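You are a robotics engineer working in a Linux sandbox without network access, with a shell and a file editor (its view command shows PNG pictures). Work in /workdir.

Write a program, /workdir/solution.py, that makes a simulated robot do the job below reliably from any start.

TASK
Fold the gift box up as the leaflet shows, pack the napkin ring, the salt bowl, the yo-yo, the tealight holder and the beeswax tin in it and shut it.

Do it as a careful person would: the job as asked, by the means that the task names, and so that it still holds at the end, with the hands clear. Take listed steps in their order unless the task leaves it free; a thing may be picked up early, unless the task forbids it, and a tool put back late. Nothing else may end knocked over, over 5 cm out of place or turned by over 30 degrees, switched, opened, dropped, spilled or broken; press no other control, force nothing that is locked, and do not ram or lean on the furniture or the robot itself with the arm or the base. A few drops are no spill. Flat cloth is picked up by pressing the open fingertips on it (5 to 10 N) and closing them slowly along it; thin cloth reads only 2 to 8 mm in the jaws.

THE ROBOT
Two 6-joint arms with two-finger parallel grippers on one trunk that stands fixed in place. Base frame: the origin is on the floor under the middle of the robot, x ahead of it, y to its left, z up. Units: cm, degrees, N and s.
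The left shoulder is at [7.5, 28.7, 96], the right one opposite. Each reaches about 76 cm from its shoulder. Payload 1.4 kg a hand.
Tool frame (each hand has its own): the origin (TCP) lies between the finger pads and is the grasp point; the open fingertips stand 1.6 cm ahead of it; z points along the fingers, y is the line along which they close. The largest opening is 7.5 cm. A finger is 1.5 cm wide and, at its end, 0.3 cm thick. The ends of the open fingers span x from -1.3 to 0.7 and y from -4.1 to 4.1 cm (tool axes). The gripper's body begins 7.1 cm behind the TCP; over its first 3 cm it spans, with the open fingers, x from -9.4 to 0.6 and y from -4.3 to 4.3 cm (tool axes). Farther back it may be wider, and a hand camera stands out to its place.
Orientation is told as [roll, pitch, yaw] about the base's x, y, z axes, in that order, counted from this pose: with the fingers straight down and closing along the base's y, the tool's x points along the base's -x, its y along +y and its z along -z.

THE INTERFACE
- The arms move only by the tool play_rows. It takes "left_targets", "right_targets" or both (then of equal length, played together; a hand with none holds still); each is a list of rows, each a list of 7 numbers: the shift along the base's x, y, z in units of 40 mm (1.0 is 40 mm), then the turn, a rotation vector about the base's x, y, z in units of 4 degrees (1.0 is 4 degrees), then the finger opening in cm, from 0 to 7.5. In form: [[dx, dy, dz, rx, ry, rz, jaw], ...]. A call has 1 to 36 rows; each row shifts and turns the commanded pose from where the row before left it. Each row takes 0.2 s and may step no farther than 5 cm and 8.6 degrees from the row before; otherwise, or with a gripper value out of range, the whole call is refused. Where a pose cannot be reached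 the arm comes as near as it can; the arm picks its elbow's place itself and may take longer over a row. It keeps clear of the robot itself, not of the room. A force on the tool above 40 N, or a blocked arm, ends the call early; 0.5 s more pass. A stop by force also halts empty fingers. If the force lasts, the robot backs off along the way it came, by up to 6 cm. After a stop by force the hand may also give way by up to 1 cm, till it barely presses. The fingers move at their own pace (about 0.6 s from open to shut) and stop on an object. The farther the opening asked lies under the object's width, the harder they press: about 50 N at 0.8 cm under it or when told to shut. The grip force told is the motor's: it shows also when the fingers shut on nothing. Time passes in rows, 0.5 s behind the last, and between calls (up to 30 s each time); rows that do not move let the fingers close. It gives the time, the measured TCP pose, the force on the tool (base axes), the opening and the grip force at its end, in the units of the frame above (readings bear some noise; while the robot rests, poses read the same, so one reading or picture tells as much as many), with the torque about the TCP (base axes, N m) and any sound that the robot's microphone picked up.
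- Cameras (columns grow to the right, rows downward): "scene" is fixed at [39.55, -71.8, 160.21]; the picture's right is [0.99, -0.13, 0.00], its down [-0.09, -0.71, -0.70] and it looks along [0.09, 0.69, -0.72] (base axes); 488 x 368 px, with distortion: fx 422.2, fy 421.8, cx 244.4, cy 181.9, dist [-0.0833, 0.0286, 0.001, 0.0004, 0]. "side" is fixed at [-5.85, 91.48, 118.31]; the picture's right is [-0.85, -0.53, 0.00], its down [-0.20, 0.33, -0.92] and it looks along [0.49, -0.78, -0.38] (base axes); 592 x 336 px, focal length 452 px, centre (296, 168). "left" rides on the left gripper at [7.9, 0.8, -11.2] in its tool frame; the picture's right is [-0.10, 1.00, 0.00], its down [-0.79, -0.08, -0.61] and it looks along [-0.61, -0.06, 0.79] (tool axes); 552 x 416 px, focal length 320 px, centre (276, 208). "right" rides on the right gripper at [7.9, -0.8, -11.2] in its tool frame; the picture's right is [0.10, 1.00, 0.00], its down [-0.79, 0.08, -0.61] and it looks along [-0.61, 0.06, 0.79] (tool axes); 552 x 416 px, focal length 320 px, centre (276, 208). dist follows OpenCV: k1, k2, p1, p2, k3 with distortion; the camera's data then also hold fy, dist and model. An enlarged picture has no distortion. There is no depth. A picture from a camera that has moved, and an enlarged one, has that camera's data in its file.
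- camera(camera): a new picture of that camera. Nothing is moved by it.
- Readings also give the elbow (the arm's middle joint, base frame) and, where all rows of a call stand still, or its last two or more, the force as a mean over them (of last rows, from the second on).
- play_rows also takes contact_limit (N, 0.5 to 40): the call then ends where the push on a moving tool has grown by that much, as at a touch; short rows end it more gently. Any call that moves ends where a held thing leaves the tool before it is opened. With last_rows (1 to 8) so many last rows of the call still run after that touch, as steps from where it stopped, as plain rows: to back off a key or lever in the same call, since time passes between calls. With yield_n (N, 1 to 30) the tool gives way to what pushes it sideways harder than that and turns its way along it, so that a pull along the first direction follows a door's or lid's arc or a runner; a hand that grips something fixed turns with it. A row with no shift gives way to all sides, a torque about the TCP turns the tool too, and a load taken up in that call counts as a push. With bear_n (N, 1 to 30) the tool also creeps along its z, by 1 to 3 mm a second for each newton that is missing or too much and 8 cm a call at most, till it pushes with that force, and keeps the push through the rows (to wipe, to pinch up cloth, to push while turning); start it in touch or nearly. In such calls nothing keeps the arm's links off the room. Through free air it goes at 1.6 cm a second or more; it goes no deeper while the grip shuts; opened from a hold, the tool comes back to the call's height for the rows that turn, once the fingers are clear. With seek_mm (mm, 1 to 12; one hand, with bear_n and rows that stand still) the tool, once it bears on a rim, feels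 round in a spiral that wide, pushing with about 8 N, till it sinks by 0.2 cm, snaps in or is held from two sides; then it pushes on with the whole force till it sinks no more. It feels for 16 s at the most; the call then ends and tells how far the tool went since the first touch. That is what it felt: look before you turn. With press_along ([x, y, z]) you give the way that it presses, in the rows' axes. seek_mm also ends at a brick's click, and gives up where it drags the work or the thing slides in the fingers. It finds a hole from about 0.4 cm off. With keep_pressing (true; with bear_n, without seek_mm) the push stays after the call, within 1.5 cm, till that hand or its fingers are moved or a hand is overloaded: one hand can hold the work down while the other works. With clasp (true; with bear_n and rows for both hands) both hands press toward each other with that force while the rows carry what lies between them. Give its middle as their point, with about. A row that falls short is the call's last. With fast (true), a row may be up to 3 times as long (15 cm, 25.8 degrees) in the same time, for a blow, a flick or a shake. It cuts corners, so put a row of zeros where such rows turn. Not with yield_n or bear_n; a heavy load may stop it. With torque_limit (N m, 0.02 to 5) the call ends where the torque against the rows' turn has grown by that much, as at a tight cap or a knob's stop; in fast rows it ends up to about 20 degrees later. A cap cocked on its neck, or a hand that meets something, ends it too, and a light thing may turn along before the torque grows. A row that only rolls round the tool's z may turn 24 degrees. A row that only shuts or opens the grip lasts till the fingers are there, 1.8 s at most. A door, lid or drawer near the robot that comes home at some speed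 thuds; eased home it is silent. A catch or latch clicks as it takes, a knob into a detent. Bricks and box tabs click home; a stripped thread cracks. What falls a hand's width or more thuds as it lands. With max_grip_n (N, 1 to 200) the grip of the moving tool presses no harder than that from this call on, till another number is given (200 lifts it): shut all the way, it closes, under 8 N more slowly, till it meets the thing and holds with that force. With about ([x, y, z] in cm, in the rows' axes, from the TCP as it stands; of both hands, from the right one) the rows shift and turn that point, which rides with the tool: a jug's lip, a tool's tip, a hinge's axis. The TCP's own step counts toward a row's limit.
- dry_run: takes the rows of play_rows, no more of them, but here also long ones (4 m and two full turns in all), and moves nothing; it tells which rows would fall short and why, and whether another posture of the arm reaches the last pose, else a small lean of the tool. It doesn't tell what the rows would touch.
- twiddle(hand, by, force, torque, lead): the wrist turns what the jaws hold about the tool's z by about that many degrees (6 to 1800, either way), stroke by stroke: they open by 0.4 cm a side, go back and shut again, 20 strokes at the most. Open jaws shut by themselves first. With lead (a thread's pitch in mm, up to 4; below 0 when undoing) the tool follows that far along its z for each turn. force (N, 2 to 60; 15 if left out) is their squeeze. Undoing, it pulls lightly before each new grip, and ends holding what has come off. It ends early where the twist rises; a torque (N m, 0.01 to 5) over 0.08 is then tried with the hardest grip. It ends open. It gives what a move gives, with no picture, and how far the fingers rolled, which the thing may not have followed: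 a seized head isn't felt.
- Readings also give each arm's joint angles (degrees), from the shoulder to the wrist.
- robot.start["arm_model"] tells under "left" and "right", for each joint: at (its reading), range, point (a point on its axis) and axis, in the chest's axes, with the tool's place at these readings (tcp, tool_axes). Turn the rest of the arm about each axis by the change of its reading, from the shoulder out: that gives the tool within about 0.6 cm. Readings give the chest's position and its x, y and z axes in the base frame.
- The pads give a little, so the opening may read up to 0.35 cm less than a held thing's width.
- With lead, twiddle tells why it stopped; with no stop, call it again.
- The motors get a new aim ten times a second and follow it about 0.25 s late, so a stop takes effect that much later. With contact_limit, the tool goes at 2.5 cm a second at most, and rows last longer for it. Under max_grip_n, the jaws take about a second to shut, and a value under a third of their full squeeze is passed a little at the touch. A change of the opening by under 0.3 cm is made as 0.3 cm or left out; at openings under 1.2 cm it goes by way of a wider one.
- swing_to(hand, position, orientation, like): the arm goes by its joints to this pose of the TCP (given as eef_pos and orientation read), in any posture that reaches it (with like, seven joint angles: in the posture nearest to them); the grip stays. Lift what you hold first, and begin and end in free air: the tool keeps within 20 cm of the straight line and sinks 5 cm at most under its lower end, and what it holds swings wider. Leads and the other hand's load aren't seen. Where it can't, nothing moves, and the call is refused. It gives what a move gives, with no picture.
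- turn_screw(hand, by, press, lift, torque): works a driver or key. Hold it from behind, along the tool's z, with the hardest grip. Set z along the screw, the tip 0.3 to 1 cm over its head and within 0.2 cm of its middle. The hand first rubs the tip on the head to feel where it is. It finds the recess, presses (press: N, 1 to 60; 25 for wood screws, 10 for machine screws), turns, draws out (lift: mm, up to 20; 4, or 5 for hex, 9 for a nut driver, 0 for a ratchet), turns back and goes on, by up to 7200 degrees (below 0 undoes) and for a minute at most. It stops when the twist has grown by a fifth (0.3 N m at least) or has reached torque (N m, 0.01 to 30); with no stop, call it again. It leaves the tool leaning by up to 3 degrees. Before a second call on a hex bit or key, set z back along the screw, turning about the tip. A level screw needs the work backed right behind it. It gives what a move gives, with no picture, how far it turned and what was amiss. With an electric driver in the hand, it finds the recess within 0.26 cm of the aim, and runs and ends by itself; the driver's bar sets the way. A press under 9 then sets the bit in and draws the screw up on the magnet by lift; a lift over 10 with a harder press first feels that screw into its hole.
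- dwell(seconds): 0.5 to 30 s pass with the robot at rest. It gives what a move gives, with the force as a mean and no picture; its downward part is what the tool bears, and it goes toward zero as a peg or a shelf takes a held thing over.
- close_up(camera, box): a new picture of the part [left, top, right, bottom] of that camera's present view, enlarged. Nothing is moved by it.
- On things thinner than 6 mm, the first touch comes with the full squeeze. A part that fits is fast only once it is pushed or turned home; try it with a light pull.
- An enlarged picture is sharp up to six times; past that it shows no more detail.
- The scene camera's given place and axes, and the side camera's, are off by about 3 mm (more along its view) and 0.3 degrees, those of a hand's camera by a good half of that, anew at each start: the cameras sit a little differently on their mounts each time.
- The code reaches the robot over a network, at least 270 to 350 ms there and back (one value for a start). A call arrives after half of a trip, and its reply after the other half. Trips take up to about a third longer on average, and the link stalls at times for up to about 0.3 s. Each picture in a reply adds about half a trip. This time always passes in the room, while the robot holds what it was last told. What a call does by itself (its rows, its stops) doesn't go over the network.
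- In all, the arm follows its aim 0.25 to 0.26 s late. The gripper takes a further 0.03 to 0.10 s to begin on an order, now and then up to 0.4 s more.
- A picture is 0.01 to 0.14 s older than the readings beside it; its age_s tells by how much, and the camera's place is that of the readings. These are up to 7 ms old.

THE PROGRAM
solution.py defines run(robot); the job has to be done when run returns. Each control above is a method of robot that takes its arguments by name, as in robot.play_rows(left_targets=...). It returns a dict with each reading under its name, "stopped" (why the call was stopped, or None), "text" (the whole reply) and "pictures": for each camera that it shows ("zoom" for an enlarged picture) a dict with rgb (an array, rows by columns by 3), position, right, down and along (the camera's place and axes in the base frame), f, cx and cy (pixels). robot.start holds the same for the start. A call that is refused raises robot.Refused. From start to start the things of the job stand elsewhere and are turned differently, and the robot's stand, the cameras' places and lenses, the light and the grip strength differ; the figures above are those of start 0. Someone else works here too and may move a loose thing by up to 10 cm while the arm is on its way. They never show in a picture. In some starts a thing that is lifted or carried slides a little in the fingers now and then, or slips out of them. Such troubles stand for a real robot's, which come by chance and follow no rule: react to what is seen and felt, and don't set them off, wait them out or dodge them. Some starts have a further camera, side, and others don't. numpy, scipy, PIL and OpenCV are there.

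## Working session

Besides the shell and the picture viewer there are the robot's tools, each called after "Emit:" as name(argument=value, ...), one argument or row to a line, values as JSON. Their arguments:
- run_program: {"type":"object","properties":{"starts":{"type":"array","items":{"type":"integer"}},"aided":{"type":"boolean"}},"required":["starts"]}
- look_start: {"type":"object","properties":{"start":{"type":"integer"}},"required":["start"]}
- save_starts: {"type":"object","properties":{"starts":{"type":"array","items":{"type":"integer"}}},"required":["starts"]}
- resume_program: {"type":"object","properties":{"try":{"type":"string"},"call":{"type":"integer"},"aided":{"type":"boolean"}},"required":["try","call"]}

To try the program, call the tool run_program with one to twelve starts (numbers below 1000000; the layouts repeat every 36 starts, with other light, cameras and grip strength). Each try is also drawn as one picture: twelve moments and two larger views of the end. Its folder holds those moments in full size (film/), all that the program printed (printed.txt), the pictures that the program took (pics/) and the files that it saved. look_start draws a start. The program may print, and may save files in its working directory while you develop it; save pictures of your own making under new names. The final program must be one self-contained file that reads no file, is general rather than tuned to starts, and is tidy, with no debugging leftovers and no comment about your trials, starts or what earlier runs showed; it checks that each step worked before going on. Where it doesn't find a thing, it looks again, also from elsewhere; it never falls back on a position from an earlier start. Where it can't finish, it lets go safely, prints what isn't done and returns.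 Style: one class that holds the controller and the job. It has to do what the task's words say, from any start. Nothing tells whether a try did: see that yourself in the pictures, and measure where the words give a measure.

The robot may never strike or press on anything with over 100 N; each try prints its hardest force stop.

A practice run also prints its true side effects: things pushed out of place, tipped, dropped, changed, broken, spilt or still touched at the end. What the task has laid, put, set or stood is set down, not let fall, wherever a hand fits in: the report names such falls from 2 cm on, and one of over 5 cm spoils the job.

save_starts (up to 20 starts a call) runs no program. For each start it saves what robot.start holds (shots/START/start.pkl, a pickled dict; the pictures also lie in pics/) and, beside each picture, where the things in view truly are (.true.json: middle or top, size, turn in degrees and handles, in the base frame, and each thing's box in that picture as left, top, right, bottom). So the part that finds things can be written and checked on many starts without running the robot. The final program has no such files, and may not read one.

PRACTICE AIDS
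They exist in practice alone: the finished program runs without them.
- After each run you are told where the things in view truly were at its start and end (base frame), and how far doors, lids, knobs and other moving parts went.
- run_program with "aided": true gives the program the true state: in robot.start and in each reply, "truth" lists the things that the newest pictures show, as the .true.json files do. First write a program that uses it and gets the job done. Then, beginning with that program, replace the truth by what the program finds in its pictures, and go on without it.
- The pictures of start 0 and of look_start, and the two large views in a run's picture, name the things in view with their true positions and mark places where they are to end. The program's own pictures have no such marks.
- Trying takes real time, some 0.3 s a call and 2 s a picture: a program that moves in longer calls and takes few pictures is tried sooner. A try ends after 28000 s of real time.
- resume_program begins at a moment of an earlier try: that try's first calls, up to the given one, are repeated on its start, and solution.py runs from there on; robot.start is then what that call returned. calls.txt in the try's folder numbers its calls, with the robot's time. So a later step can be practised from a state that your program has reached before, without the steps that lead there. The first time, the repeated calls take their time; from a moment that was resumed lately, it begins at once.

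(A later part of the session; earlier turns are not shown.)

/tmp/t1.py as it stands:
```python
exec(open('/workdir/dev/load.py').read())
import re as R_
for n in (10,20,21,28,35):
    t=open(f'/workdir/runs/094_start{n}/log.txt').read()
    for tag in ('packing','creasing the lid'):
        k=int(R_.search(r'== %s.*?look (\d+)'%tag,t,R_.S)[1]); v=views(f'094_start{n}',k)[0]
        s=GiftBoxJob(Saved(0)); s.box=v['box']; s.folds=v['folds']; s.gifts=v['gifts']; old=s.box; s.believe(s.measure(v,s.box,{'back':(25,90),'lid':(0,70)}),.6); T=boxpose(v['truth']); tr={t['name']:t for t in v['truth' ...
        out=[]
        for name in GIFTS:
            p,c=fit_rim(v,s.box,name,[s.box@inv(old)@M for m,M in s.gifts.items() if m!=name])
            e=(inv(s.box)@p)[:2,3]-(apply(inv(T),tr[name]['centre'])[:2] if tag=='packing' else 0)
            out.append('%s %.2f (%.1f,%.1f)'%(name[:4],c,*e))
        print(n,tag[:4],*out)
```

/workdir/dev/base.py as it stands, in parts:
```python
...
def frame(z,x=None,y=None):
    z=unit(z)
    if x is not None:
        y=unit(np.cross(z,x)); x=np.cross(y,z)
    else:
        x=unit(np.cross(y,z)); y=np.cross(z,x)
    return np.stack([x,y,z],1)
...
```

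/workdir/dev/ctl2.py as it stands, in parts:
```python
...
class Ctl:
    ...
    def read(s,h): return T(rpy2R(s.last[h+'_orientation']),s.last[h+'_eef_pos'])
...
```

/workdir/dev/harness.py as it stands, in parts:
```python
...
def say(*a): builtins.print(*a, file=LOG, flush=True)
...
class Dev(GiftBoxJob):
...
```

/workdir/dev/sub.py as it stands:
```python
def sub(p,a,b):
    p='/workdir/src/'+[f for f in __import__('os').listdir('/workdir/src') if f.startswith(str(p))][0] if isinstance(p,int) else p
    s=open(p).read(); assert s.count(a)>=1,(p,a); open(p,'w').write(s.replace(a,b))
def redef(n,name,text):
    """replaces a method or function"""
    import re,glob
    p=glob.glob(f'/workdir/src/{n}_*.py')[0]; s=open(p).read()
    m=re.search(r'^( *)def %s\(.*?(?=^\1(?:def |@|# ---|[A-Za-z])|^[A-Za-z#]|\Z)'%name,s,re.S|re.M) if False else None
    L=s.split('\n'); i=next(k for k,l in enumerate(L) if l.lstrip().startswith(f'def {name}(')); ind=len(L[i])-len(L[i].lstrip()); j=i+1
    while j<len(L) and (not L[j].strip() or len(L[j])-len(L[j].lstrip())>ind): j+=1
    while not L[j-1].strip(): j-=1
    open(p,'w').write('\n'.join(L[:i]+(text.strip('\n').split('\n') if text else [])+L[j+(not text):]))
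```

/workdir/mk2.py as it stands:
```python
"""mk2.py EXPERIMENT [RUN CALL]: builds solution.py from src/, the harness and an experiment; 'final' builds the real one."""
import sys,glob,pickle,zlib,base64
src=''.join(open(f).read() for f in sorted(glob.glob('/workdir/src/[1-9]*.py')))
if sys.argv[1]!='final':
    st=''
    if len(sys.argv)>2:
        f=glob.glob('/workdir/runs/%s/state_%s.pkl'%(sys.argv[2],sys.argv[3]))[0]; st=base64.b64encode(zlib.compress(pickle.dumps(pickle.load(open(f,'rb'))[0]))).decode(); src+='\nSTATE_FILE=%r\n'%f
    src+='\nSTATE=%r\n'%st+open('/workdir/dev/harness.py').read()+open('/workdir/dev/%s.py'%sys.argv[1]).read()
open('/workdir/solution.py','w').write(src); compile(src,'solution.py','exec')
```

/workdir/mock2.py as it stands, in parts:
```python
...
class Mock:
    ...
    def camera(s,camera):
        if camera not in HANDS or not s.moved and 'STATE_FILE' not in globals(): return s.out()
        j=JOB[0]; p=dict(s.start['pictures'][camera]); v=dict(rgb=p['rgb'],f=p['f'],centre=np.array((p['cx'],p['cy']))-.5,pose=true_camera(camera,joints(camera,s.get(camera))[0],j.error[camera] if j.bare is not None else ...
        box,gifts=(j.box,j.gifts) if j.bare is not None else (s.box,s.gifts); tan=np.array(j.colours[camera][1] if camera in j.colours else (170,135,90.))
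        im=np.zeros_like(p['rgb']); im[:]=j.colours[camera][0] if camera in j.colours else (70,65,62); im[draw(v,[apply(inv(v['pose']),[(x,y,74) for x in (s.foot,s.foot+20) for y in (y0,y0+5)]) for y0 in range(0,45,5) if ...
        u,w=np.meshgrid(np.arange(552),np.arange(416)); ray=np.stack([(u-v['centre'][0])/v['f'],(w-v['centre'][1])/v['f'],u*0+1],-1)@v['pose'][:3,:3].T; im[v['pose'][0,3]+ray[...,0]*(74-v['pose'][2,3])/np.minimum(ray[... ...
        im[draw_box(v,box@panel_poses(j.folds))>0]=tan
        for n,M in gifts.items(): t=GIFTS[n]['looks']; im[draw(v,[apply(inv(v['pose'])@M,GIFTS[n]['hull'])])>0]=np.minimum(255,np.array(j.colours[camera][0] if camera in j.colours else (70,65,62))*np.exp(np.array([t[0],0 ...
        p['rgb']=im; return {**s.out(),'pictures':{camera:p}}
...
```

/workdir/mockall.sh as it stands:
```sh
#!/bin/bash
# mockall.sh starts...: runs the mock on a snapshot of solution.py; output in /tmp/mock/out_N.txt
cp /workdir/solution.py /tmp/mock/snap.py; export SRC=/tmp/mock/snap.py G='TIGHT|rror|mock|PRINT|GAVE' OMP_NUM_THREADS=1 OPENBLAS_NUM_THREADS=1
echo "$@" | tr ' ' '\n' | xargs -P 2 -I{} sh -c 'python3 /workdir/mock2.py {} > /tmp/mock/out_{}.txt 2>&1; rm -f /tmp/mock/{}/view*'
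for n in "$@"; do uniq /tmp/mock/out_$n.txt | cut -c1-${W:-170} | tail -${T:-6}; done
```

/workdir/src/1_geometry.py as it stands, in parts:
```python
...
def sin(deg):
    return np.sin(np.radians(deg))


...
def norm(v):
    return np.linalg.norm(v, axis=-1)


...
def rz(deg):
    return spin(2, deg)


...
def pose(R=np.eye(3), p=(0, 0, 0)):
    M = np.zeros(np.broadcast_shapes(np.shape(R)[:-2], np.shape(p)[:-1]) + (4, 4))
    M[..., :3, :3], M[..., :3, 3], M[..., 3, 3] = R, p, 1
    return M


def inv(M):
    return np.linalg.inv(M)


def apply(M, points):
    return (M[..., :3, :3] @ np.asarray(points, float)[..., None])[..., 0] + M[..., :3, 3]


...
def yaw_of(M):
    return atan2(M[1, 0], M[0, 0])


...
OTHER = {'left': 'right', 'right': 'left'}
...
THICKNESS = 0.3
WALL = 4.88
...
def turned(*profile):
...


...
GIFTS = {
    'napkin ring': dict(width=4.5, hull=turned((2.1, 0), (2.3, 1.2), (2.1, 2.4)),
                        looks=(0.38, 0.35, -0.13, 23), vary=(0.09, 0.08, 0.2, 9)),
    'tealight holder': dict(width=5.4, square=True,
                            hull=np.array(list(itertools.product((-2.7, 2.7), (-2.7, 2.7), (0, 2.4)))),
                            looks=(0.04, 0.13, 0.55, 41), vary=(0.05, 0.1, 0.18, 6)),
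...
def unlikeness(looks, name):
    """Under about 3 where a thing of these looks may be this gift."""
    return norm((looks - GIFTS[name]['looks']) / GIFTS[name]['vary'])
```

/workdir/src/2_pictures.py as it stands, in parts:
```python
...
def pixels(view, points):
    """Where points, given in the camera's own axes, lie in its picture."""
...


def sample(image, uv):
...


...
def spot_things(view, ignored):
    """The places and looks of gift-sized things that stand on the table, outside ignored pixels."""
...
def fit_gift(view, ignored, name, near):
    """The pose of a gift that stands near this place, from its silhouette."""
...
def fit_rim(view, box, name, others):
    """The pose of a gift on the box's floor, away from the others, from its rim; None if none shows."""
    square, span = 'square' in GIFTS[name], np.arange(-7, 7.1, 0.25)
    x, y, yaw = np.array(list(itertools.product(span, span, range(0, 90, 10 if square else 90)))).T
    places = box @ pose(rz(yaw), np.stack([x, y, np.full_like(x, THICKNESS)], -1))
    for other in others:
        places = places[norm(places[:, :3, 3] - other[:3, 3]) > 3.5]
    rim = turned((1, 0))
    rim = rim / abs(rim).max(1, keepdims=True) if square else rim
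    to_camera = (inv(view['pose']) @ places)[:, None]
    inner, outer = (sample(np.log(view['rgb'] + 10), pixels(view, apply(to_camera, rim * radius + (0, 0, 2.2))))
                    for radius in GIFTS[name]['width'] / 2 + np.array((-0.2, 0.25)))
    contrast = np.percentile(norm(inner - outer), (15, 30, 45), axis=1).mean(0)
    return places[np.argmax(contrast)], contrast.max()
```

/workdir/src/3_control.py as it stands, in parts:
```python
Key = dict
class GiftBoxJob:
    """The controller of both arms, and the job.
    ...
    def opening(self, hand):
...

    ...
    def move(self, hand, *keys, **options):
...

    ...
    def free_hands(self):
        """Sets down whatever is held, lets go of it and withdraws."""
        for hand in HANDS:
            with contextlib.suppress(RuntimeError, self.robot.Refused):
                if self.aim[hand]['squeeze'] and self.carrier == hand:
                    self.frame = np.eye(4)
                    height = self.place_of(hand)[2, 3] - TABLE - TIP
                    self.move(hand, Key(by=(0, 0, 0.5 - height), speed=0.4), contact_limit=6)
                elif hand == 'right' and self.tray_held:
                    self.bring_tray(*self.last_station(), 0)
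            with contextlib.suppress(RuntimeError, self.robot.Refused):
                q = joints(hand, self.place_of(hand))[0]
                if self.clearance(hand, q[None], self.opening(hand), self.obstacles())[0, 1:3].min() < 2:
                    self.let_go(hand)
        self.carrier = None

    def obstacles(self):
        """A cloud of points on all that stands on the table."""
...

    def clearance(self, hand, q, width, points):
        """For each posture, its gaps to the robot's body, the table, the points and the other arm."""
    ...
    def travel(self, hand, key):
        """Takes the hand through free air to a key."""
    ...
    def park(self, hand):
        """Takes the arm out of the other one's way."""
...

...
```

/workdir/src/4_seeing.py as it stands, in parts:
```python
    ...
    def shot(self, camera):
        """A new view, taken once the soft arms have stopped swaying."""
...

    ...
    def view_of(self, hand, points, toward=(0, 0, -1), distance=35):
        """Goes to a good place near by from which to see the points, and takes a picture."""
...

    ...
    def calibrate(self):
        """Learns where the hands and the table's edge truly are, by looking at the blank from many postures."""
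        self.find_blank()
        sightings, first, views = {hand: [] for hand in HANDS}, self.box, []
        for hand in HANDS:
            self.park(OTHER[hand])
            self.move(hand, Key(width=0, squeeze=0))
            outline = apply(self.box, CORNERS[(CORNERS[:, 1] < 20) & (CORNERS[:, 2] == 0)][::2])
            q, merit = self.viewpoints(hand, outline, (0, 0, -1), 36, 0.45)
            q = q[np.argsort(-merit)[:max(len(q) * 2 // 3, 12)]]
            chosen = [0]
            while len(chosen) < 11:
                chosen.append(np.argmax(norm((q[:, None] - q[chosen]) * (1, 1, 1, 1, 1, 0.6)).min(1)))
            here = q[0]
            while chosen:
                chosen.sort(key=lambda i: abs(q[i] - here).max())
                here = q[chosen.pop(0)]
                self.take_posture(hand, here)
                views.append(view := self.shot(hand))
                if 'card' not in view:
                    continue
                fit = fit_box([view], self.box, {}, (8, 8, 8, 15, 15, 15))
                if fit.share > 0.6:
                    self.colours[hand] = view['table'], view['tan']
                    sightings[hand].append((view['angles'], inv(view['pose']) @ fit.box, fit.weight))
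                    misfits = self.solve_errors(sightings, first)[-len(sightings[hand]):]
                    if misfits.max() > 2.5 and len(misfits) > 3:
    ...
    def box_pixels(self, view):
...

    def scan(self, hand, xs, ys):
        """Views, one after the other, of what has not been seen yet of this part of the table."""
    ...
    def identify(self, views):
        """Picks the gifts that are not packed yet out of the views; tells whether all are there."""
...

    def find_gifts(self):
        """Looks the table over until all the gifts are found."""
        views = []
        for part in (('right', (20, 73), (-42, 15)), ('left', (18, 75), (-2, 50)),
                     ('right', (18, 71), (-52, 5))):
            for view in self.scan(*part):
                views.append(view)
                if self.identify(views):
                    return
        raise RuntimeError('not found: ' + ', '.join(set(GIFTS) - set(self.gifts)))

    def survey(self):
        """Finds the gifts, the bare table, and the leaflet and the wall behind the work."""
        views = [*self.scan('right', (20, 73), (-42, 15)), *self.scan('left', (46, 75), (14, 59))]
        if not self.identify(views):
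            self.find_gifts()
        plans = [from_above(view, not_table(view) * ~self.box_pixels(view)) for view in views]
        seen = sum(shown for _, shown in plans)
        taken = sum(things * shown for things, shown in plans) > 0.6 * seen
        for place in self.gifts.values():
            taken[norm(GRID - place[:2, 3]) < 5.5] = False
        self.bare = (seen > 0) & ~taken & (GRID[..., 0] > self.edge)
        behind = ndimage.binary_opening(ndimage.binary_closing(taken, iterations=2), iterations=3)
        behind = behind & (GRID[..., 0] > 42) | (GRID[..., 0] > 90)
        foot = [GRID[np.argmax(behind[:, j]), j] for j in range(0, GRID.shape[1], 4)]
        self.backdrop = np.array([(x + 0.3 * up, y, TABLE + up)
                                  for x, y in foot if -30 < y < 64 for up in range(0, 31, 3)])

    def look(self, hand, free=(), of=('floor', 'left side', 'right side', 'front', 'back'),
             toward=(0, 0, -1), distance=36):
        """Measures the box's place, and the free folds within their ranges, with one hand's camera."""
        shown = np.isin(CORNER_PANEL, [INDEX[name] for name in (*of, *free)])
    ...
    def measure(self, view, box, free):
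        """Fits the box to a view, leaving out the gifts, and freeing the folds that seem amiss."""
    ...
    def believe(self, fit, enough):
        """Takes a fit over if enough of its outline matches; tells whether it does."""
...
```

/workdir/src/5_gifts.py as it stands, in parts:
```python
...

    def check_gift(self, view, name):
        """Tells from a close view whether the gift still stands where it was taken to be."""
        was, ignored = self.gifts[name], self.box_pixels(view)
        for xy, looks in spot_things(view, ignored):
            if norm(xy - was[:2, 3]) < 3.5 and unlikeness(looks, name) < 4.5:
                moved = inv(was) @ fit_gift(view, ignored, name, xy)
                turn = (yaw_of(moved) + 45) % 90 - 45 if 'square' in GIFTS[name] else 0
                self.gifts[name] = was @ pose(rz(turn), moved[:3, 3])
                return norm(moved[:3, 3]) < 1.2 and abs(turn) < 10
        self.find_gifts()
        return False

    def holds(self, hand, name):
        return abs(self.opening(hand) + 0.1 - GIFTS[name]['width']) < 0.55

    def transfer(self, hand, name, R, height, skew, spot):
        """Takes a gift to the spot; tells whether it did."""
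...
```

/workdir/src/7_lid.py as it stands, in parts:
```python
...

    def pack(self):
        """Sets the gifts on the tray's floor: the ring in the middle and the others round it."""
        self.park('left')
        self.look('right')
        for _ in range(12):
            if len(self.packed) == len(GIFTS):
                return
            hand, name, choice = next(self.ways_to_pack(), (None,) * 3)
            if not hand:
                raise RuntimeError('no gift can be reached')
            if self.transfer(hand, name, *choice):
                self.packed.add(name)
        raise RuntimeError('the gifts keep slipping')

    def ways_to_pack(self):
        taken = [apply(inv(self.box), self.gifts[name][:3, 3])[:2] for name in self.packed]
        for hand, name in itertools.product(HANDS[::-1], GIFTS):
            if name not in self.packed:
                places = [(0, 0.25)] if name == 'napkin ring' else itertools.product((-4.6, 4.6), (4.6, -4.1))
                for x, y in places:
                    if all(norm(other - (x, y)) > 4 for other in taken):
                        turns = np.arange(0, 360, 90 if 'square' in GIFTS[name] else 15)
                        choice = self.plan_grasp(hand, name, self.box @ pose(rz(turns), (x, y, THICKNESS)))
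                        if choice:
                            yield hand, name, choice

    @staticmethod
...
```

```bash
cd /workdir; sed -i 's/rim \* radius + (0, 0, 2.2)/rim * radius + (0, 0, 1.6)/' src/2_pictures.py; python3 /tmp/t1.py;  sed -i 's/np.array((-0.2, 0.25))/np.array((-0.2, 0.35))/' src/2_pictures.py; python3 /tmp/t1.py
```

```text
10 pack napk 0.50 (-0.3,0.5) teal 1.06 (0.2,-0.0) salt 0.56 (-0.0,0.1) yo-y 0.58 (0.1,0.0) bees 0.78 (-0.1,0.1)
10 crea napk 0.15 (-5.5,-7.0) teal 0.34 (-6.0,-6.5) salt 0.17 (-5.8,-6.7) yo-y 0.16 (-5.8,-6.7) bees 0.24 (-5.5,-6.7)
20 pack napk 0.53 (-0.4,0.4) teal 1.13 (0.2,0.0) salt 0.55 (-0.0,0.2) yo-y 0.60 (0.1,0.2) bees 0.70 (0.2,0.0)
20 crea napk 0.24 (-5.8,-7.0) teal 0.30 (-6.5,-6.5) salt 0.20 (-6.0,-6.5) yo-y 0.18 (-6.0,-6.7) bees 0.17 (-5.8,-6.5)
21 pack napk 0.46 (-0.4,0.5) teal 1.10 (0.2,-0.0) salt 0.53 (-0.2,0.1) yo-y 0.66 (0.1,-0.0) bees 0.77 (-0.1,0.0)
21 crea napk 0.16 (-6.5,-7.0) teal 0.43 (-5.8,-6.2) salt 0.15 (-5.8,-6.8) yo-y 0.17 (-5.5,-6.8) bees 0.17 (-5.5,-6.8)
28 pack napk 0.39 (0.2,0.4) teal 0.97 (0.5,-0.0) salt 0.64 (-0.2,-0.2) yo-y 0.51 (0.3,0.0) bees 0.72 (0.1,-0.1)
28 crea napk 0.15 (-5.5,-6.8) teal 0.44 (-6.0,-6.2) salt 0.22 (-5.8,-6.8) yo-y 0.22 (-5.8,-6.8) bees 0.19 (-5.8,-6.8)
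35 pack napk 0.50 (0.3,0.7) teal 1.17 (0.5,-0.1) salt 0.55 (0.1,-0.0) yo-y 0.44 (0.4,0.1) bees 0.70 (0.0,-0.0)
35 crea napk 0.18 (-6.2,-6.8) teal 0.29 (5.8,-7.0) salt 0.18 (5.5,-7.0) yo-y 0.17 (5.5,-6.8) bees 0.18 (-6.5,-6.8)
10 pack napk 0.51 (-0.3,0.5) teal 1.12 (0.2,-0.0) salt 0.54 (-0.0,0.1) yo-y 0.57 (0.1,0.0) bees 0.85 (-0.1,0.1)
10 crea napk 0.28 (-5.5,-7.0) teal 0.38 (-6.0,-6.5) salt 0.24 (-5.5,-6.7) yo-y 0.26 (-5.5,-6.7) bees 0.28 (-5.5,-6.7)
20 pack napk 0.53 (-0.4,0.4) teal 1.13 (0.2,0.0) salt 0.52 (-0.3,0.2) yo-y 0.62 (0.1,0.2) bees 0.69 (0.2,0.0)
20 crea napk 0.30 (-5.8,-7.0) teal 0.33 (-6.5,-6.5) salt 0.27 (-6.2,-6.7) yo-y 0.27 (-6.2,-6.7) bees 0.24 (-5.8,-6.5)
21 pack napk 0.49 (-0.4,0.5) teal 1.14 (-0.1,-0.0) salt 0.54 (-0.2,0.1) yo-y 0.64 (0.1,-0.0) bees 0.80 (-0.1,0.0)
21 crea napk 0.19 (-6.5,-7.0) teal 0.48 (-6.0,-6.2) salt 0.24 (-5.5,-6.8) yo-y 0.27 (-5.5,-6.8) bees 0.23 (-5.5,-6.8)
28 pack napk 0.44 (0.2,0.7) teal 0.94 (0.7,-0.0) salt 0.63 (-0.2,0.1) yo-y 0.53 (0.0,0.3) bees 0.72 (0.1,-0.1)
28 crea napk 0.18 (-5.5,-6.8) teal 0.60 (-6.0,-6.2) salt 0.25 (-5.8,-6.8) yo-y 0.26 (-5.8,-6.8) bees 0.27 (-5.5,-6.8)
35 pack napk 0.55 (0.6,0.7) teal 1.18 (0.5,0.2) salt 0.56 (-0.1,-0.0) yo-y 0.48 (0.1,-0.1) bees 0.75 (0.3,-0.0)
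35 crea napk 0.21 (-6.2,-6.8) teal 0.28 (6.0,-7.0) salt 0.22 (5.5,-7.0) yo-y 0.22 (5.5,-7.0) bees 0.20 (5.8,-6.7)
```

```bash
cd /workdir; cat > /tmp/e1.py <<'EOF'
exec(open('/workdir/dev/sub.py').read())
redef(2,'fit_rim','''
def fit_rim(view, box, name, gifts):
    """The pose of a gift on the box's floor, from its rim; None if none shows.

    It is sought away from the other gifts, and a fainter rim will do where it is taken to be.
    """
    square, span = 'square' in GIFTS[name], np.arange(-7, 7.1, 0.25)
    x, y, yaw = np.array(list(itertools.product(span, span, range(0, 90, 10 if square else 90)))).T
    places = box @ pose(rz(yaw), np.stack([x, y, np.full_like(x, THICKNESS)], -1))
    rim = turned((1, 0))
    rim = rim / abs(rim).max(1, keepdims=True) if square else rim
    to_camera = (inv(view['pose']) @ places)[:, None]
    inner, outer = (sample(np.log(view['rgb'] + 10), pixels(view, apply(to_camera, rim * radius + (0, 0, 1.6))))
                    for radius in GIFTS[name]['width'] / 2 + np.array((-0.2, 0.25)))
    score = np.percentile(norm(inner - outer), (15, 30, 45), axis=1).mean(0) / (0.65 if square else 0.31)
    for other, place in gifts.items():
        away = norm(places[:, :3, 3] - place[:3, 3])
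        score += 0.45 * (away < 1) if other == name else -9 * (away < 3.5)
    return places[np.argmax(score)] if score.max() > 1 else None
''')
redef(4,'find_gifts','''
    def find_gifts(self):
        """Looks the table over, and then the box's floor, until all the gifts are found."""
        views = []
        for part in (('right', (20, 73), (-42, 15)), ('left', (18, 75), (-2, 50)),
                     ('right', (18, 71), (-52, 5))):
            for view in self.scan(*part):
                views.append(view)
                if self.identify(views):
                    return
        self.find_inside([name for name in GIFTS if name not in self.gifts])
        if len(self.gifts) < len(GIFTS):
            raise RuntimeError('not found: ' + ', '.join(set(GIFTS) - set(self.gifts)))

    def find_inside(self, names):
        """Looks for these gifts on the box's floor, and forgets those that aren't there."""
        self.park('left')
        self.move('right', Key(width=0, squeeze=0))
        view = self.view_of('right', apply(self.box, turned((4, 0), (9, 0), (13, WALL))))
        was = self.box
        self.believe(self.measure(view, was, {}), 0.8)
        self.gifts.update({name: self.box @ inv(was) @ self.gifts[name] for name in self.packed})
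        for name in names:
            self.gifts[name] = fit_rim(view, self.box, name, self.gifts)
            if self.gifts[name] is None:
                del self.gifts[name]

    def in_box(self, name):
        """A gift's place in the box's frame."""
        return (inv(self.box) @ self.gifts[name])[:2, 3]
''')
redef(5,'check_gift','''
    def check_gift(self, view, name):
        """Tells from a close view whether the gift still stands where it was taken to be."""
        was, ignored = self.gifts[name], self.box_pixels(view)
        near = [xy for xy, looks in spot_things(view, ignored)
                if norm(xy - was[:2, 3]) < 3.5 and unlikeness(looks, name) < 4.5]
        if near:
            self.gifts[name] = fit_gift(view, ignored, name, near[0])
        elif abs(self.in_box(name)).max() > 8:
            self.find_gifts()
        moved = inv(was) @ self.gifts[name]
        turn = (yaw_of(moved) + 45) % 90 - 45 if 'square' in GIFTS[name] else 0
        self.gifts[name] = was @ pose(rz(turn), moved[:3, 3])
        return norm(moved[:3, 3]) < 1.2 and abs(turn) < 10
''')
sub(5,"""        self.park(OTHER[hand])
        self.frame = self.gifts[name] @ pose(rz(skew))
        self.move(hand, Key(width=7.5, squeeze=0, tip=(0, 0)))
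        ready = Key(R=R, at=(0, 0, 4) - 5 * R[:, 2])
        if R[2, 2] < -sin(58):
            self.travel(hand, ready)
            view = self.shot(hand)
        else:
            view = self.view_of(hand, apply(self.frame, turned((5, 0))), distance=26)
        if not self.check_gift(view, name):
            return False
        self.frame = place = self.gifts[name] @ pose(rz(skew))
        self.travel(hand, ready)
""","""
        def get_ready():
            self.park(OTHER[hand])
            self.frame = self.gifts[name] @ pose(rz(skew))
            self.move(hand, Key(width=7.5, squeeze=0, tip=(0, 0)))
            return self.frame

        place, above = get_ready(), Key(R=R, at=(0, 0, 4) - 5 * R[:, 2])
        if R[2, 2] < -sin(58):
            self.travel(hand, above)
            view = self.shot(hand)
        else:
            view = self.view_of(hand, apply(place, turned((5, 0))), distance=26)
        if not self.check_gift(view, name):
            return False
        place = get_ready()
        self.travel(hand, above)
""")
redef(7,'pack','''
    def pack(self):
        """Sets the gifts on the tray's floor: the ring in the middle and the others round it."""
        self.park('left')
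        self.look('right')
        for _ in range(14):
            if len(self.gifts) < len(GIFTS):
                self.find_gifts()
            hand, name, choice = next(self.ways_to_pack(), (None,) * 3)
            if hand:
                if self.transfer(hand, name, *choice):
                    self.packed.add(name)
            elif any(abs(self.in_box(name)).max() > 8 for name in GIFTS):
                raise RuntimeError('a gift is out of reach')
            elif self.check_packing():
                return
        raise RuntimeError('the gifts keep slipping')

    def check_packing(self):
        """Tells whether the gifts lie where they were set down; those that don't are to be packed anew."""
        meant = {name: self.in_box(name) for name in GIFTS if name in self.packed}
        self.find_inside(meant)
        self.packed = {name for name, xy in meant.items()
                       if name in self.gifts and abs(self.in_box(name) - xy).max() < 1.4}
        return len(self.packed) == len(meant)
''')
sub(7,"taken = [apply(inv(self.box), self.gifts[name][:3, 3])[:2] for name in self.packed]","taken = [self.in_box(name) for name in self.packed]")
sub(3,"""                if self.clearance(hand, q[None], self.opening(hand), self.obstacles())[0, 1:3].min() < 2:""","""                if self.clearance(hand, q[None], self.opening(hand), self.obstacles())[0, 1:3].min() < 2:""")
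EOF
python3 /tmp/e1.py; python3 mk2.py g2; time T=4 ./mockall.sh 35 5 10 34
```

```text
PRINT Trouble in packing the gifts: not found: beeswax tin, tealight holder ['pack', 'find_gifts'] []
GAVE UP packing the gifts
mock 35 calls 969 time 2449
TIGHT left joint 21.0 [ 39.  18. 154.  -7.  73. -45.] body/table/leaflet/arm [ 0.7 -1.8 25.2 23.2] ['hold_side', 'move', 'mb', 'move_both']
PRINT Trouble in packing the gifts: not found: beeswax tin, tealight holder ['pack', 'find_gifts'] []
GAVE UP packing the gifts
mock 5 calls 915 time 2273
PRINT Trouble in packing the gifts: not found: beeswax tin, tealight holder ['pack', 'find_gifts'] []
GAVE UP packing the gifts
mock 10 calls 933 time 2324
TIGHT left joint 20.8 [ 40.  18. 154.  -7.  73. -45.] body/table/leaflet/arm [ 0.5 -1.7 23.8 23.2] ['hold_side', 'move', 'mb', 'move_both']
PRINT Trouble in packing the gifts: not found: tealight holder, beeswax tin ['pack', 'find_gifts'] []
GAVE UP packing the gifts
mock 34 calls 920 time 2303
real	3m45.064s
user	7m10.410s
sys	0m11.566s
```

```bash
cd /workdir; sed -i "s/np.exp(np.array(\[t\[0\],0,-t\[1\]\])+t\[2\]+.1))/np.exp(np.array([t[0],0,-t[1]])+t[2]+.1+3*(n in j.packed)))/" mock2.py
cat >> dev/harness.py <<'EOF'
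_check = GiftBoxJob.check_packing
def check_packing(s):
    ok = _check(s); say(' packed', ok, *['%s(%.1f,%.1f)' % (n[:4], *s.in_box(n)) for n in s.gifts]); return ok
Dev.check_packing = check_packing
EOF
python3 mk2.py g2; time T=3 ./mockall.sh 2 13; grep packed /tmp/mock/2/log.txt
```

```text
mock 2 calls 567 time 1639
mock 13 calls 546 time 1609
 packed True napk(0.0,0.2) teal(-4.5,4.8) salt(-4.7,-4.2) yo-y(4.5,4.8) bees(4.5,-4.0)
real	0m54.952s
user	1m46.646s
sys	0m1.808s
```

Emit:
run_program(
  starts=[34,2,13,0,1,3,4,6,8,9,11,12],
  aided=true,
)

```text
start 34: the program ran to its end; ended at 1961 s after 590 calls; force stops 0; side effects: none; picture: runs/104_start34/film.png
truly, at the start (base frame, cm): gift box middle [30.5, 22.1, 74.1], turned 14.0 degrees; napkin ring middle [19.9, 2.6, 75.2], turned 120.0 degrees; gift box inside top [30.5, 22.2, 74.3], turned 14.0 degrees; salt bowl middle [23.5, -9.3, 75.2], turned 3.0 degrees; yo-yo middle [32.8, -10.8, 75.2], turned 165.0 degrees; tealight holder middle [46.5, -9.6, 75.2], turned -17.0 degrees; beeswax tin middle [43.3, -22.1, 75.0], turned -99.0 degrees; gift box front wall middle [33.4, 10.3, 74.1], turned to -0.0 degrees (shut 90.0, open 0.0); gift box wall top middle [34.1, 7.6, 74.1], turned to -0.0 degrees (shut 90.0, open 0.0); gift box inner wall middle [34.8, 4.9, 74.1], turned to 0.0 degrees (shut 90.0, open 0.0); gift box left front ear middle [22.2, 7.4, 74.1], turned to -0.0 degrees (shut 90.0, open 0.0); gift box right front ear middle [44.7, 13.0, 74.1], turned to -0.0 degrees (shut 90.0, open 0.0); gift box left side middle [19.2, 19.2, 74.1], turned to 0.0 degrees (shut 90.0, open 0.0); gift box right side middle [41.8, 24.9, 74.1], turned to 0.0 degrees (shut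 90.0, open 0.0); gift box back wall middle [27.6, 33.8, 74.1], turned to -0.0 degrees (shut 90.0, open 0.0); gift box left back ear middle [16.3, 31.0, 74.1], turned to 0.0 degrees (shut 90.0, open 0.0)
truly, at the end (base frame, cm): gift box middle [40.6, -0.5, 74.1], turned 14.0 degrees; napkin ring middle [40.4, -0.5, 75.5], turned 98.0 degrees; gift box inside top [40.5, -0.4, 74.3], turned 14.0 degrees; salt bowl middle [37.1, -5.5, 75.5], turned -25.0 degrees; yo-yo middle [43.6, 4.9, 75.5], turned 162.0 degrees; tealight holder middle [34.8, 2.6, 75.5], turned 13.0 degrees; beeswax tin middle [45.5, -3.5, 75.3], turned -85.0 degrees; gift box left lid wing middle [32.3, -2.2, 77.1], turned to 97.6 degrees (shut 90.0, open 0.0); gift box left side middle [31.7, -2.8, 76.6], turned to 90.5 degrees (shut 90.0, open 0.0); gift box lid middle [40.4, 0.1, 79.0], turned to 92.8 degrees (shut 90.0, open 0.0); gift box left front ear middle [36.8, -11.1, 76.6], turned to 89.6 degrees (shut 90.0, open 0.0); gift box wall top middle [42.9, -9.6, 79.1], turned to 88.8 degrees (shut 90.0, open 0.0); gift box left back ear middle [32.1, 7.0, 76.6], turned to 89.5 degrees (shut 90.0, open 0.0); gift box lid flap middle [42.7, -8.8, 76.9], turned to 86.9 degrees (shut 90.0, open 0.0); gift box inner wall middle [42.8, -9.2, 76.7], turned to 90.3 degrees (shut 90.0, open 0.0); gift box front wall middle [42.9, -9.9, 76.6], turned to 89.4 degrees (shut 90.0, open 0.0)
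truly, parts that move: gift box front wall turns from 90 (shut) to 0 (open) degrees: -0 at the start, -0 to 90.7 on the way, 89.4 at the end; gift box wall top turns from 90 (shut) to 0 (open) degrees: -0 at the start, -0 to 98.3 on the way, 88.8 at the end; gift box inner wall turns from 90 (shut) to 0 (open) degrees: 0 at the start, 0 to 110.9 on the way, 90.3 at the end; gift box left front ear turns from 90 (shut) to 0 (open) degrees: -0 at the start, -11.8 to 150.4 on the way, 89.6 at the end; gift box right front ear turns from 90 (shut) to 0 (open) degrees: -0 at the start, -8.6 to 152.8 on the way, 89.6 at the end; gift box left side turns from 90 (shut) to 0 (open) degrees: 0 at the start, 0 to 140.2 on the way, 90.5 at the end; gift box right side turns from 90 (shut) to 0 (open) degrees: 0 at the start, 0 to 138.6 on the way, 89.6 at the end; gift box back wall turns from 90 (shut) to 0 (open) degrees: -0 at the start, -0.2 to 87.5 on the way, 87.5 at the end

start 2: the program ran to its end; ended at 2309 s after 690 calls; force stops 0; side effects: none; picture: runs/104_start2/film.png
truly, at the start (base frame, cm): gift box middle [37.4, 25.1, 74.1], turned 39.0 degrees; napkin ring middle [34.9, -2.9, 75.2], turned -60.0 degrees; gift box inside top [37.3, 25.2, 74.3], turned 39.0 degrees; salt bowl middle [31.3, -24.8, 75.2], turned -178.0 degrees; yo-yo middle [59.8, -5.6, 75.2], turned 168.0 degrees; tealight holder middle [50.6, -7.8, 75.2], turned 174.0 degrees; beeswax tin middle [51.3, -18.3, 75.0], turned 7.0 degrees; gift box left side middle [28.4, 17.7, 74.1], turned to 0.0 degrees (shut 90.0, open 0.0); gift box left front ear middle [36.2, 8.3, 74.1], turned to -0.0 degrees (shut 90.0, open 0.0); gift box front wall middle [45.1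, 15.7, 74.1], turned to -0.0 degrees (shut 90.0, open 0.0); gift box wall top middle [46.9, 13.5, 74.1], turned to -0.0 degrees (shut 90.0, open 0.0); gift box inner wall middle [48.6, 11.4, 74.1], turned to -0.0 degrees (shut 90.0, open 0.0); gift box left back ear middle [20.8, 27.1, 74.1], turned to 0.0 degrees (shut 90.0, open 0.0); gift box back wall middle [29.8, 34.5, 74.1], turned to -0.0 degrees (shut 90.0, open 0.0); gift box right side middle [46.4, 32.4, 74.1], turned to 0.0 degrees (shut 90.0, open 0.0); gift box right front ear middle [54.2, 22.9, 74.1], turned to -0.0 degrees (shut 90.0, open 0.0)
truly, at the end (base frame, cm): gift box middle [40.5, -0.2, 74.1], turned 14.0 degrees; napkin ring middle [40.4, -0.3, 75.5], turned -73.0 degrees; gift box inside top [40.5, 0.0, 74.3], turned 14.0 degrees; salt bowl middle [37.0, -5.2, 75.5], turned -149.0 degrees; yo-yo middle [43.5, 5.4, 75.5], turned -179.0 degrees; tealight holder middle [34.8, 3.1, 75.5], turned -166.0 degrees; beeswax tin middle [45.6, -3.1, 75.3], turned 21.0 degrees; gift box left lid wing middle [32.3, -1.9, 77.2], turned to 98.8 degrees (shut 90.0, open 0.0); gift box left side middle [31.6, -2.4, 76.6], turned to 90.1 degrees (shut 90.0, open 0.0); gift box lid middle [40.3, 0.5, 79.1], turned to 92.4 degrees (shut 90.0, open 0.0); gift box left front ear middle [36.8, -10.8, 76.6], turned to 89.6 degrees (shut 90.0, open 0.0); gift box wall top middle [42.8, -9.2, 79.1], turned to 89.2 degrees (shut 90.0, open 0.0); gift box left back ear middle [32.0, 7.3, 76.6], turned to 89.4 degrees (shut 90.0, open 0.0); gift box lid flap middle [42.6, -8.4, 77.1], turned to 87.2 degrees (shut 90.0, open 0.0); gift box inner wall middle [42.7, -8.9, 76.6], turned to 90.0 degrees (shut 90.0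, open 0.0); gift box front wall middle [42.9, -9.6, 76.6], turned to 89.4 degrees (shut 90.0, open 0.0)
truly, parts that move: gift box left side turns from 90 (shut) to 0 (open) degrees: 0 at the start, 0 to 141 on the way, 90.1 at the end; gift box left front ear turns from 90 (shut) to 0 (open) degrees: -0 at the start, -13.4 to 151.3 on the way, 89.6 at the end; gift box front wall turns from 90 (shut) to 0 (open) degrees: -0 at the start, -0 to 90.7 on the way, 89.4 at the end; gift box wall top turns from 90 (shut) to 0 (open) degrees: -0 at the start, -0.1 to 98.1 on the way, 89.2 at the end; gift box inner wall turns from 90 (shut) to 0 (open) degrees: -0 at the start, -0 to 110.1 on the way, 90 at the end; gift box left back ear turns from 90 (shut) to 0 (open) degrees: 0 at the start, -13.4 to 149.9 on the way, 89.4 at the end; gift box back wall turns from 90 (shut) to 0 (open) degrees: -0 at the start, -0.2 to 91.1 on the way, 87.4 at the end; gift box right side turns from 90 (shut) to 0 (open) degrees: 0 at the start, 0 to 136.6 on the way, 89.6 at the end

start 13: the program ran to its end; ended at 1922 s after 593 calls; force stops 0; side effects: none; picture: runs/104_start13/film.png
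truly, at the start (base frame, cm): gift box middle [37.7, 21.9, 74.1], turned 33.0 degrees; napkin ring middle [25.7, -2.8, 75.2], turned 114.0 degrees; gift box inside top [37.6, 22.0, 74.3], turned 33.0 degrees; salt bowl middle [31.7, -21.4, 75.2], turned 40.0 degrees; yo-yo middle [46.6, -19.6, 75.2], turned -69.0 degrees; tealight holder middle [37.3, -10.0, 75.2], turned -134.0 degrees; beeswax tin middle [46.0, -28.1, 75.0], turned 173.0 degrees; gift box left front ear middle [34.5, 5.3, 74.1], turned to -0.0 degrees (shut 90.0, open 0.0); gift box left side middle [27.9, 15.6, 74.1], turned to 0.0 degrees (shut 90.0, open 0.0); gift box front wall middle [44.2, 11.7, 74.1], turned to -0.0 degrees (shut 90.0, open 0.0); gift box wall top middle [45.7, 9.3, 74.1], turned to -0.0 degrees (shut 90.0, open 0.0); gift box inner wall middle [47.2, 7.0, 74.1], turned to 0.0 degrees (shut 90.0, open 0.0); gift box left back ear middle [21.4, 25.7, 74.1], turned to 0.0 degrees (shut 90.0, open 0.0); gift box right front ear middle [54.0, 17.9, 74.1], turned to -0.0 degrees (shut 90.0, open 0.0); gift box back wall middle [31.1, 32.1, 74.1], turned to -0.0 degrees (shut 90.0, open 0.0); gift box right side middle [47.4, 28.2, 74.1], turned to 0.0 degrees (shut 90.0, open 0.0)
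truly, at the end (base frame, cm): gift box middle [40.5, 0.0, 74.1], turned 14.0 degrees; napkin ring middle [40.5, 0.1, 75.5], turned 112.0 degrees; gift box inside top [40.5, 0.1, 74.3], turned 14.0 degrees; salt bowl middle [36.9, -5.3, 75.5], turned 150.0 degrees; yo-yo middle [43.7, 5.3, 75.5], turned -38.0 degrees; tealight holder middle [34.7, 3.2, 75.5], turned -167.0 degrees; beeswax tin middle [45.7, -3.1, 75.3], turned 152.0 degrees; gift box left lid wing middle [32.2, -1.7, 77.2], turned to 96.7 degrees (shut 90.0, open 0.0); gift box left side middle [31.7, -2.2, 76.6], turned to 90.8 degrees (shut 90.0, open 0.0); gift box lid middle [40.4, 0.6, 79.1], turned to 92.1 degrees (shut 90.0, open 0.0); gift box left front ear middle [36.7, -10.6, 76.6], turned to 89.6 degrees (shut 90.0, open 0.0); gift box wall top middle [42.7, -9.1, 79.1], turned to 90.5 degrees (shut 90.0, open 0.0); gift box left back ear middle [32.1, 7.5, 76.6], turned to 89.5 degrees (shut 90.0, open 0.0); gift box lid flap middle [42.5, -8.3, 77.2], turned to 87.5 degrees (shut 90.0, open 0.0); gift box inner wall middle [42.6, -8.8, 76.6], turned to 88.7 degrees (shut 90.0, open 0.0); gift box front wall middle [42.8, -9.5, 76.6], turned to 89.4 degrees (shut 90.0, open 0.0)
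truly, parts that move: gift box left front ear turns from 90 (shut) to 0 (open) degrees: -0 at the start, -13.2 to 153.1 on the way, 89.6 at the end; gift box left side turns from 90 (shut) to 0 (open) degrees: 0 at the start, 0 to 140.9 on the way, 90.8 at the end; gift box front wall turns from 90 (shut) to 0 (open) degrees: -0 at the start, -0 to 90.9 on the way, 89.4 at the end; gift box wall top turns from 90 (shut) to 0 (open) degrees: -0 at the start, -0.1 to 97.8 on the way, 90.5 at the end; gift box inner wall turns from 90 (shut) to 0 (open) degrees: 0 at the start, 0 to 110 on the way, 88.7 at the end; gift box left back ear turns from 90 (shut) to 0 (open) degrees: 0 at the start, -13.2 to 151.5 on the way, 89.5 at the end; gift box right front ear turns from 90 (shut) to 0 (open) degrees: -0 at the start, -6.6 to 154.7 on the way, 89.6 at the end; gift box back wall turns from 90 (shut) to 0 (open) degrees: -0 at the start, -0.1 to 91.4 on the way, 87.5 at the end

start 0: the program ran to its end; ended at 1513 s after 467 calls; force stops 0; side effects: none; picture: runs/104_start0/film.png
truly, at the start (base frame, cm): gift box middle [45.5, 22.0, 74.1], turned -27.0 degrees; napkin ring middle [45.6, -28.0, 75.2], turned -80.0 degrees; gift box inside top [45.6, 22.1, 74.3], turned -27.0 degrees; salt bowl middle [46.6, -5.3, 75.2], turned -37.0 degrees; yo-yo middle [57.9, -6.2, 75.2], turned -117.0 degrees; tealight holder middle [55.3, -19.6, 75.2], turned 21.0 degrees; beeswax tin middle [33.1, -21.8, 75.0], turned 81.0 degrees; gift box left front ear middle [29.7, 16.2, 74.1], turned to -0.0 degrees (shut 90.0, open 0.0); gift box inner wall middle [37.6, 6.2, 74.1], turned to 0.0 degrees (shut 90.0, open 0.0); gift box wall top middle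 [38.8, 8.6, 74.1], turned to -0.0 degrees (shut 90.0, open 0.0); gift box front wall middle [40.1, 11.1, 74.1], turned to -0.0 degrees (shut 90.0, open 0.0); gift box left side middle [35.2, 27.2, 74.1], turned to 0.0 degrees (shut 90.0, open 0.0); gift box right front ear middle [50.4, 5.8, 74.1], turned to -0.0 degrees (shut 90.0, open 0.0); gift box right side middle [55.9, 16.7, 74.1], turned to 0.0 degrees (shut 90.0, open 0.0); gift box left back ear middle [40.6, 38.0, 74.1], turned to 0.0 degrees (shut 90.0, open 0.0); gift box back wall middle [51.0, 32.8, 74.1], turned to -0.0 degrees (shut 90.0, open 0.0)
truly, at the end (base frame, cm): gift box middle [35.6, 9.9, 74.2], turned -9.0 degrees; napkin ring middle [45.6, -28.0, 75.2], turned -80.0 degrees; gift box inside top [35.6, 10.1, 74.3], turned -9.0 degrees; salt bowl middle [47.2, -18.5, 75.2], turned -51.0 degrees; yo-yo middle [57.9, -6.2, 75.2], turned -117.0 degrees; tealight holder middle [55.3, -19.6, 75.2], turned 21.0 degrees; beeswax tin middle [61.1, -26.2, 75.0], turned 65.0 degrees; gift box wall top middle [34.2, 0.7, 79.0], turned to 91.4 degrees (shut 90.0, open 0.0); gift box inner wall middle [34.2, 1.1, 76.6], turned to 87.7 degrees (shut 90.0, open 0.0); gift box left front ear middle [28.1, 1.7, 76.5], turned to 89.6 degrees (shut 90.0, open 0.0); gift box front wall middle [34.1, 0.4, 76.6], turned to 89.4 degrees (shut 90.0, open 0.0); gift box left side middle [26.6, 11.3, 76.6], turned to 91.2 degrees (shut 90.0, open 0.0); gift box right front ear middle [40.3, -0.2, 76.6], turned to 89.6 degrees (shut 90.0, open 0.0); gift box right side middle [44.6, 8.6, 76.6], turned to 89.4 degrees (shut 90.0, open 0.0); gift box left back ear middle [30.7, 20.1, 76.5], turned to 90.1 degrees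 (shut 90.0, open 0.0); gift box right back ear middle [43.3, 18.1, 76.6], turned to 92.5 degrees (shut 90.0, open 0.0)
truly, parts that move: gift box left front ear turns from 90 (shut) to 0 (open) degrees: -0 at the start, -14 to 151.4 on the way, 89.6 at the end; gift box inner wall turns from 90 (shut) to 0 (open) degrees: 0 at the start, 0 to 109.9 on the way, 87.7 at the end; gift box wall top turns from 90 (shut) to 0 (open) degrees: -0 at the start, -0 to 97.1 on the way, 91.4 at the end; gift box front wall turns from 90 (shut) to 0 (open) degrees: -0 at the start, -0 to 91.3 on the way, 89.4 at the end; gift box left side turns from 90 (shut) to 0 (open) degrees: 0 at the start, 0 to 141.2 on the way, 91.2 at the end; gift box right front ear turns from 90 (shut) to 0 (open) degrees: -0 at the start, -5.7 to 152.9 on the way, 89.6 at the end; gift box right side turns from 90 (shut) to 0 (open) degrees: 0 at the start, 0 to 137.2 on the way, 89.4 at the end; gift box left back ear turns from 90 (shut) to 0 (open) degrees: 0 at the start, -13.9 to 154.5 on the way, 90.1 at the end

start 1: the program ran to its end; ended at 2272 s after 714 calls; force stops 4, the hardest at 40 N; side effects: none; picture: runs/104_start1/film.png
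truly, at the start (base frame, cm): gift box middle [41.5, 17.9, 74.1], turned 3.0 degrees; napkin ring middle [30.8, -15.1, 75.2], turned -86.0 degrees; gift box inside top [41.5, 18.0, 74.3], turned 3.0 degrees; salt bowl middle [46.0, -10.5, 75.2], turned 121.0 degrees; yo-yo middle [60.6, -4.0, 75.2], turned -72.0 degrees; tealight holder middle [44.5, -21.2, 75.2], turned -61.0 degrees; beeswax tin middle [33.2, -22.7, 75.0], turned 74.0 degrees; gift box left front ear middle [30.7, 4.9, 74.1], turned to -0.0 degrees (shut 90.0, open 0.0); gift box left side middle [29.9, 17.2, 74.1], turned to 0.0 degrees (shut 90.0, open 0.0); gift box front wall middle [42.3, 5.7, 74.1], turned to -0.0 degrees (shut 90.0, open 0.0); gift box wall top middle [42.4, 3.0, 74.1], turned to -0.0 degrees (shut 90.0, open 0.0); gift box inner wall middle [42.6, 0.2, 74.1], turned to 0.0 degrees (shut 90.0, open 0.0); gift box left back ear middle [29.2, 29.2, 74.1], turned to 0.0 degrees (shut 90.0, open 0.0); gift box back wall middle [40.8, 30.0, 74.1], turned to -0.0 degrees (shut 90.0, open 0.0); gift box right front ear middle [53.9, 6.3, 74.1], turned to -0.0 degrees (shut 90.0, open 0.0); gift box right side middle [53.1, 18.6, 74.1], turned to 0.0 degrees (shut 90.0, open 0.0)
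truly, at the end (base frame, cm): gift box middle [40.8, -0.4, 74.1], turned 13.0 degrees; napkin ring middle [40.5, -0.5, 75.5], turned -106.0 degrees; gift box inside top [40.7, -0.2, 74.3], turned 13.0 degrees; salt bowl middle [37.3, -5.7, 75.5], turned 117.0 degrees; yo-yo middle [44.0, 4.7, 75.5], turned -59.0 degrees; tealight holder middle [35.2, 2.8, 75.5], turned -77.0 degrees; beeswax tin middle [45.8, -3.7, 75.3], turned 88.0 degrees; gift box left lid wing middle [32.4, -2.0, 77.2], turned to 96.9 degrees (shut 90.0, open 0.0); gift box left side middle [31.8, -2.5, 76.6], turned to 89.6 degrees (shut 90.0, open 0.0); gift box lid middle [40.6, 0.3, 79.1], turned to 91.9 degrees (shut 90.0, open 0.0); gift box left front ear middle [36.8, -10.9, 76.6], turned to 89.6 degrees (shut 90.0, open 0.0); gift box wall top middle [42.9, -9.5, 79.1], turned to 89.5 degrees (shut 90.0, open 0.0); gift box left back ear middle [32.4, 7.3, 76.6], turned to 89.4 degrees (shut 90.0, open 0.0); gift box lid flap middle [42.7, -8.7, 77.2], turned to 87.6 degrees (shut 90.0, open 0.0); gift box inner wall middle [42.8, -9.1, 76.6], turned to 89.7 degrees (shut 90.0, open 0.0); gift box front wall middle [42.9, -9.8, 76.6], turned to 89.4 degrees (shut 90.0, open 0.0)
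truly, parts that move: gift box left front ear turns from 90 (shut) to 0 (open) degrees: -0 at the start, -13.4 to 150.7 on the way, 89.6 at the end; gift box left side turns from 90 (shut) to 0 (open) degrees: 0 at the start, 0 to 141 on the way, 89.6 at the end; gift box front wall turns from 90 (shut) to 0 (open) degrees: -0 at the start, -0 to 90.7 on the way, 89.4 at the end; gift box wall top turns from 90 (shut) to 0 (open) degrees: -0 at the start, -0 to 98.1 on the way, 89.5 at the end; gift box inner wall turns from 90 (shut) to 0 (open) degrees: 0 at the start, 0 to 110.4 on the way, 89.7 at the end; gift box left back ear turns from 90 (shut) to 0 (open) degrees: 0 at the start, -13.4 to 151.3 on the way, 89.4 at the end; gift box back wall turns from 90 (shut) to 0 (open) degrees: -0 at the start, -0.4 to 91.2 on the way, 87.4 at the end; gift box right front ear turns from 90 (shut) to 0 (open) degrees: -0 at the start, -5.8 to 153.4 on the way, 89.6 at the end

start 3: the program ran to its end; ended at 2104 s after 632 calls; force stops 0; side effects: none; picture: runs/104_start3/film.png
truly, at the start (base frame, cm): gift box middle [45.0, 17.2, 74.1], turned 21.0 degrees; napkin ring middle [49.1, -24.0, 75.2], turned 84.0 degrees; gift box inside top [44.9, 17.3, 74.3], turned 21.0 degrees; salt bowl middle [37.7, -7.2, 75.2], turned -134.0 degrees; yo-yo middle [47.0, -12.4, 75.2], turned -152.0 degrees; tealight holder middle [28.0, -15.5, 75.2], turned 170.0 degrees; beeswax tin middle [40.9, -22.4, 75.0], turned 94.0 degrees; gift box left side middle [34.1, 13.1, 74.1], turned to 0.0 degrees (shut 90.0, open 0.0); gift box left front ear middle [38.5, 1.6, 74.1], turned to -0.0 degrees (shut 90.0, open 0.0); gift box left back ear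 middle [29.9, 24.4, 74.1], turned to 0.0 degrees (shut 90.0, open 0.0); gift box inner wall middle [51.2, 0.7, 74.1], turned to 0.0 degrees (shut 90.0, open 0.0); gift box wall top middle [50.3, 3.2, 74.1], turned to -0.0 degrees (shut 90.0, open 0.0); gift box front wall middle [49.3, 5.8, 74.1], turned to -0.0 degrees (shut 90.0, open 0.0); gift box back wall middle [40.7, 28.5, 74.1], turned to -0.0 degrees (shut 90.0, open 0.0); gift box left lid wing middle [26.6, 35.9, 74.1], turned to 0.0 degrees (shut 90.0, open 0.0); gift box lid middle [36.6, 39.4, 74.1], turned to 0.0 degrees (shut 90.0, open 0.0)
truly, at the end (base frame, cm): gift box middle [40.0, -0.4, 74.1], turned 13.0 degrees; napkin ring middle [39.7, -0.1, 75.5], turned 111.0 degrees; gift box inside top [39.9, -0.2, 74.3], turned 13.0 degrees; salt bowl middle [36.5, -5.3, 75.5], turned -136.0 degrees; yo-yo middle [43.2, 5.1, 75.5], turned -124.0 degrees; tealight holder middle [34.1, 3.1, 75.5], turned -167.0 degrees; beeswax tin middle [45.0, -3.4, 75.3], turned 107.0 degrees; gift box left lid wing middle [31.6, -1.9, 77.2], turned to 97.0 degrees (shut 90.0, open 0.0); gift box left side middle [31.1, -2.4, 76.6], turned to 90.6 degrees (shut 90.0, open 0.0); gift box lid middle [39.8, 0.3, 79.1], turned to 92.3 degrees (shut 90.0, open 0.0); gift box left front ear middle [36.1, -10.9, 76.6], turned to 89.6 degrees (shut 90.0, open 0.0); gift box wall top middle [42.1, -9.5, 79.1], turned to 80.9 degrees (shut 90.0, open 0.0); gift box left back ear middle [31.7, 7.3, 76.6], turned to 89.5 degrees (shut 90.0, open 0.0); gift box lid flap middle [41.9, -8.7, 77.1], turned to 87.3 degrees (shut 90.0, open 0.0); gift box inner wall middle [42.0, -9.1, 76.7], turned to 98.2 degrees (shut 90.0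, open 0.0); gift box front wall middle [42.2, -9.8, 76.6], turned to 89.5 degrees (shut 90.0, open 0.0)
truly, parts that move: gift box left side turns from 90 (shut) to 0 (open) degrees: 0 at the start, 0 to 140.5 on the way, 90.6 at the end; gift box left front ear turns from 90 (shut) to 0 (open) degrees: -0 at the start, -12.3 to 147.5 on the way, 89.6 at the end; gift box left back ear turns from 90 (shut) to 0 (open) degrees: 0 at the start, -12.3 to 153.6 on the way, 89.5 at the end; gift box inner wall turns from 90 (shut) to 0 (open) degrees: 0 at the start, 0 to 109.1 on the way, 98.2 at the end; gift box wall top turns from 90 (shut) to 0 (open) degrees: -0 at the start, -0 to 86.6 on the way, 80.9 at the end; gift box front wall turns from 90 (shut) to 0 (open) degrees: -0 at the start, -0 to 90.8 on the way, 89.5 at the end; gift box back wall turns from 90 (shut) to 0 (open) degrees: -0 at the start, -0.4 to 91.5 on the way, 87.4 at the end; gift box left lid wing turns from 90 (shut) to 0 (open) degrees: 0 at the start, 0 to 163.3 on the way, 97 at the end

start 4: the program ran to its end; ended at 1884 s after 603 calls; force stops 2, the hardest at 40 N; side effects: none; picture: runs/104_start4/film.png
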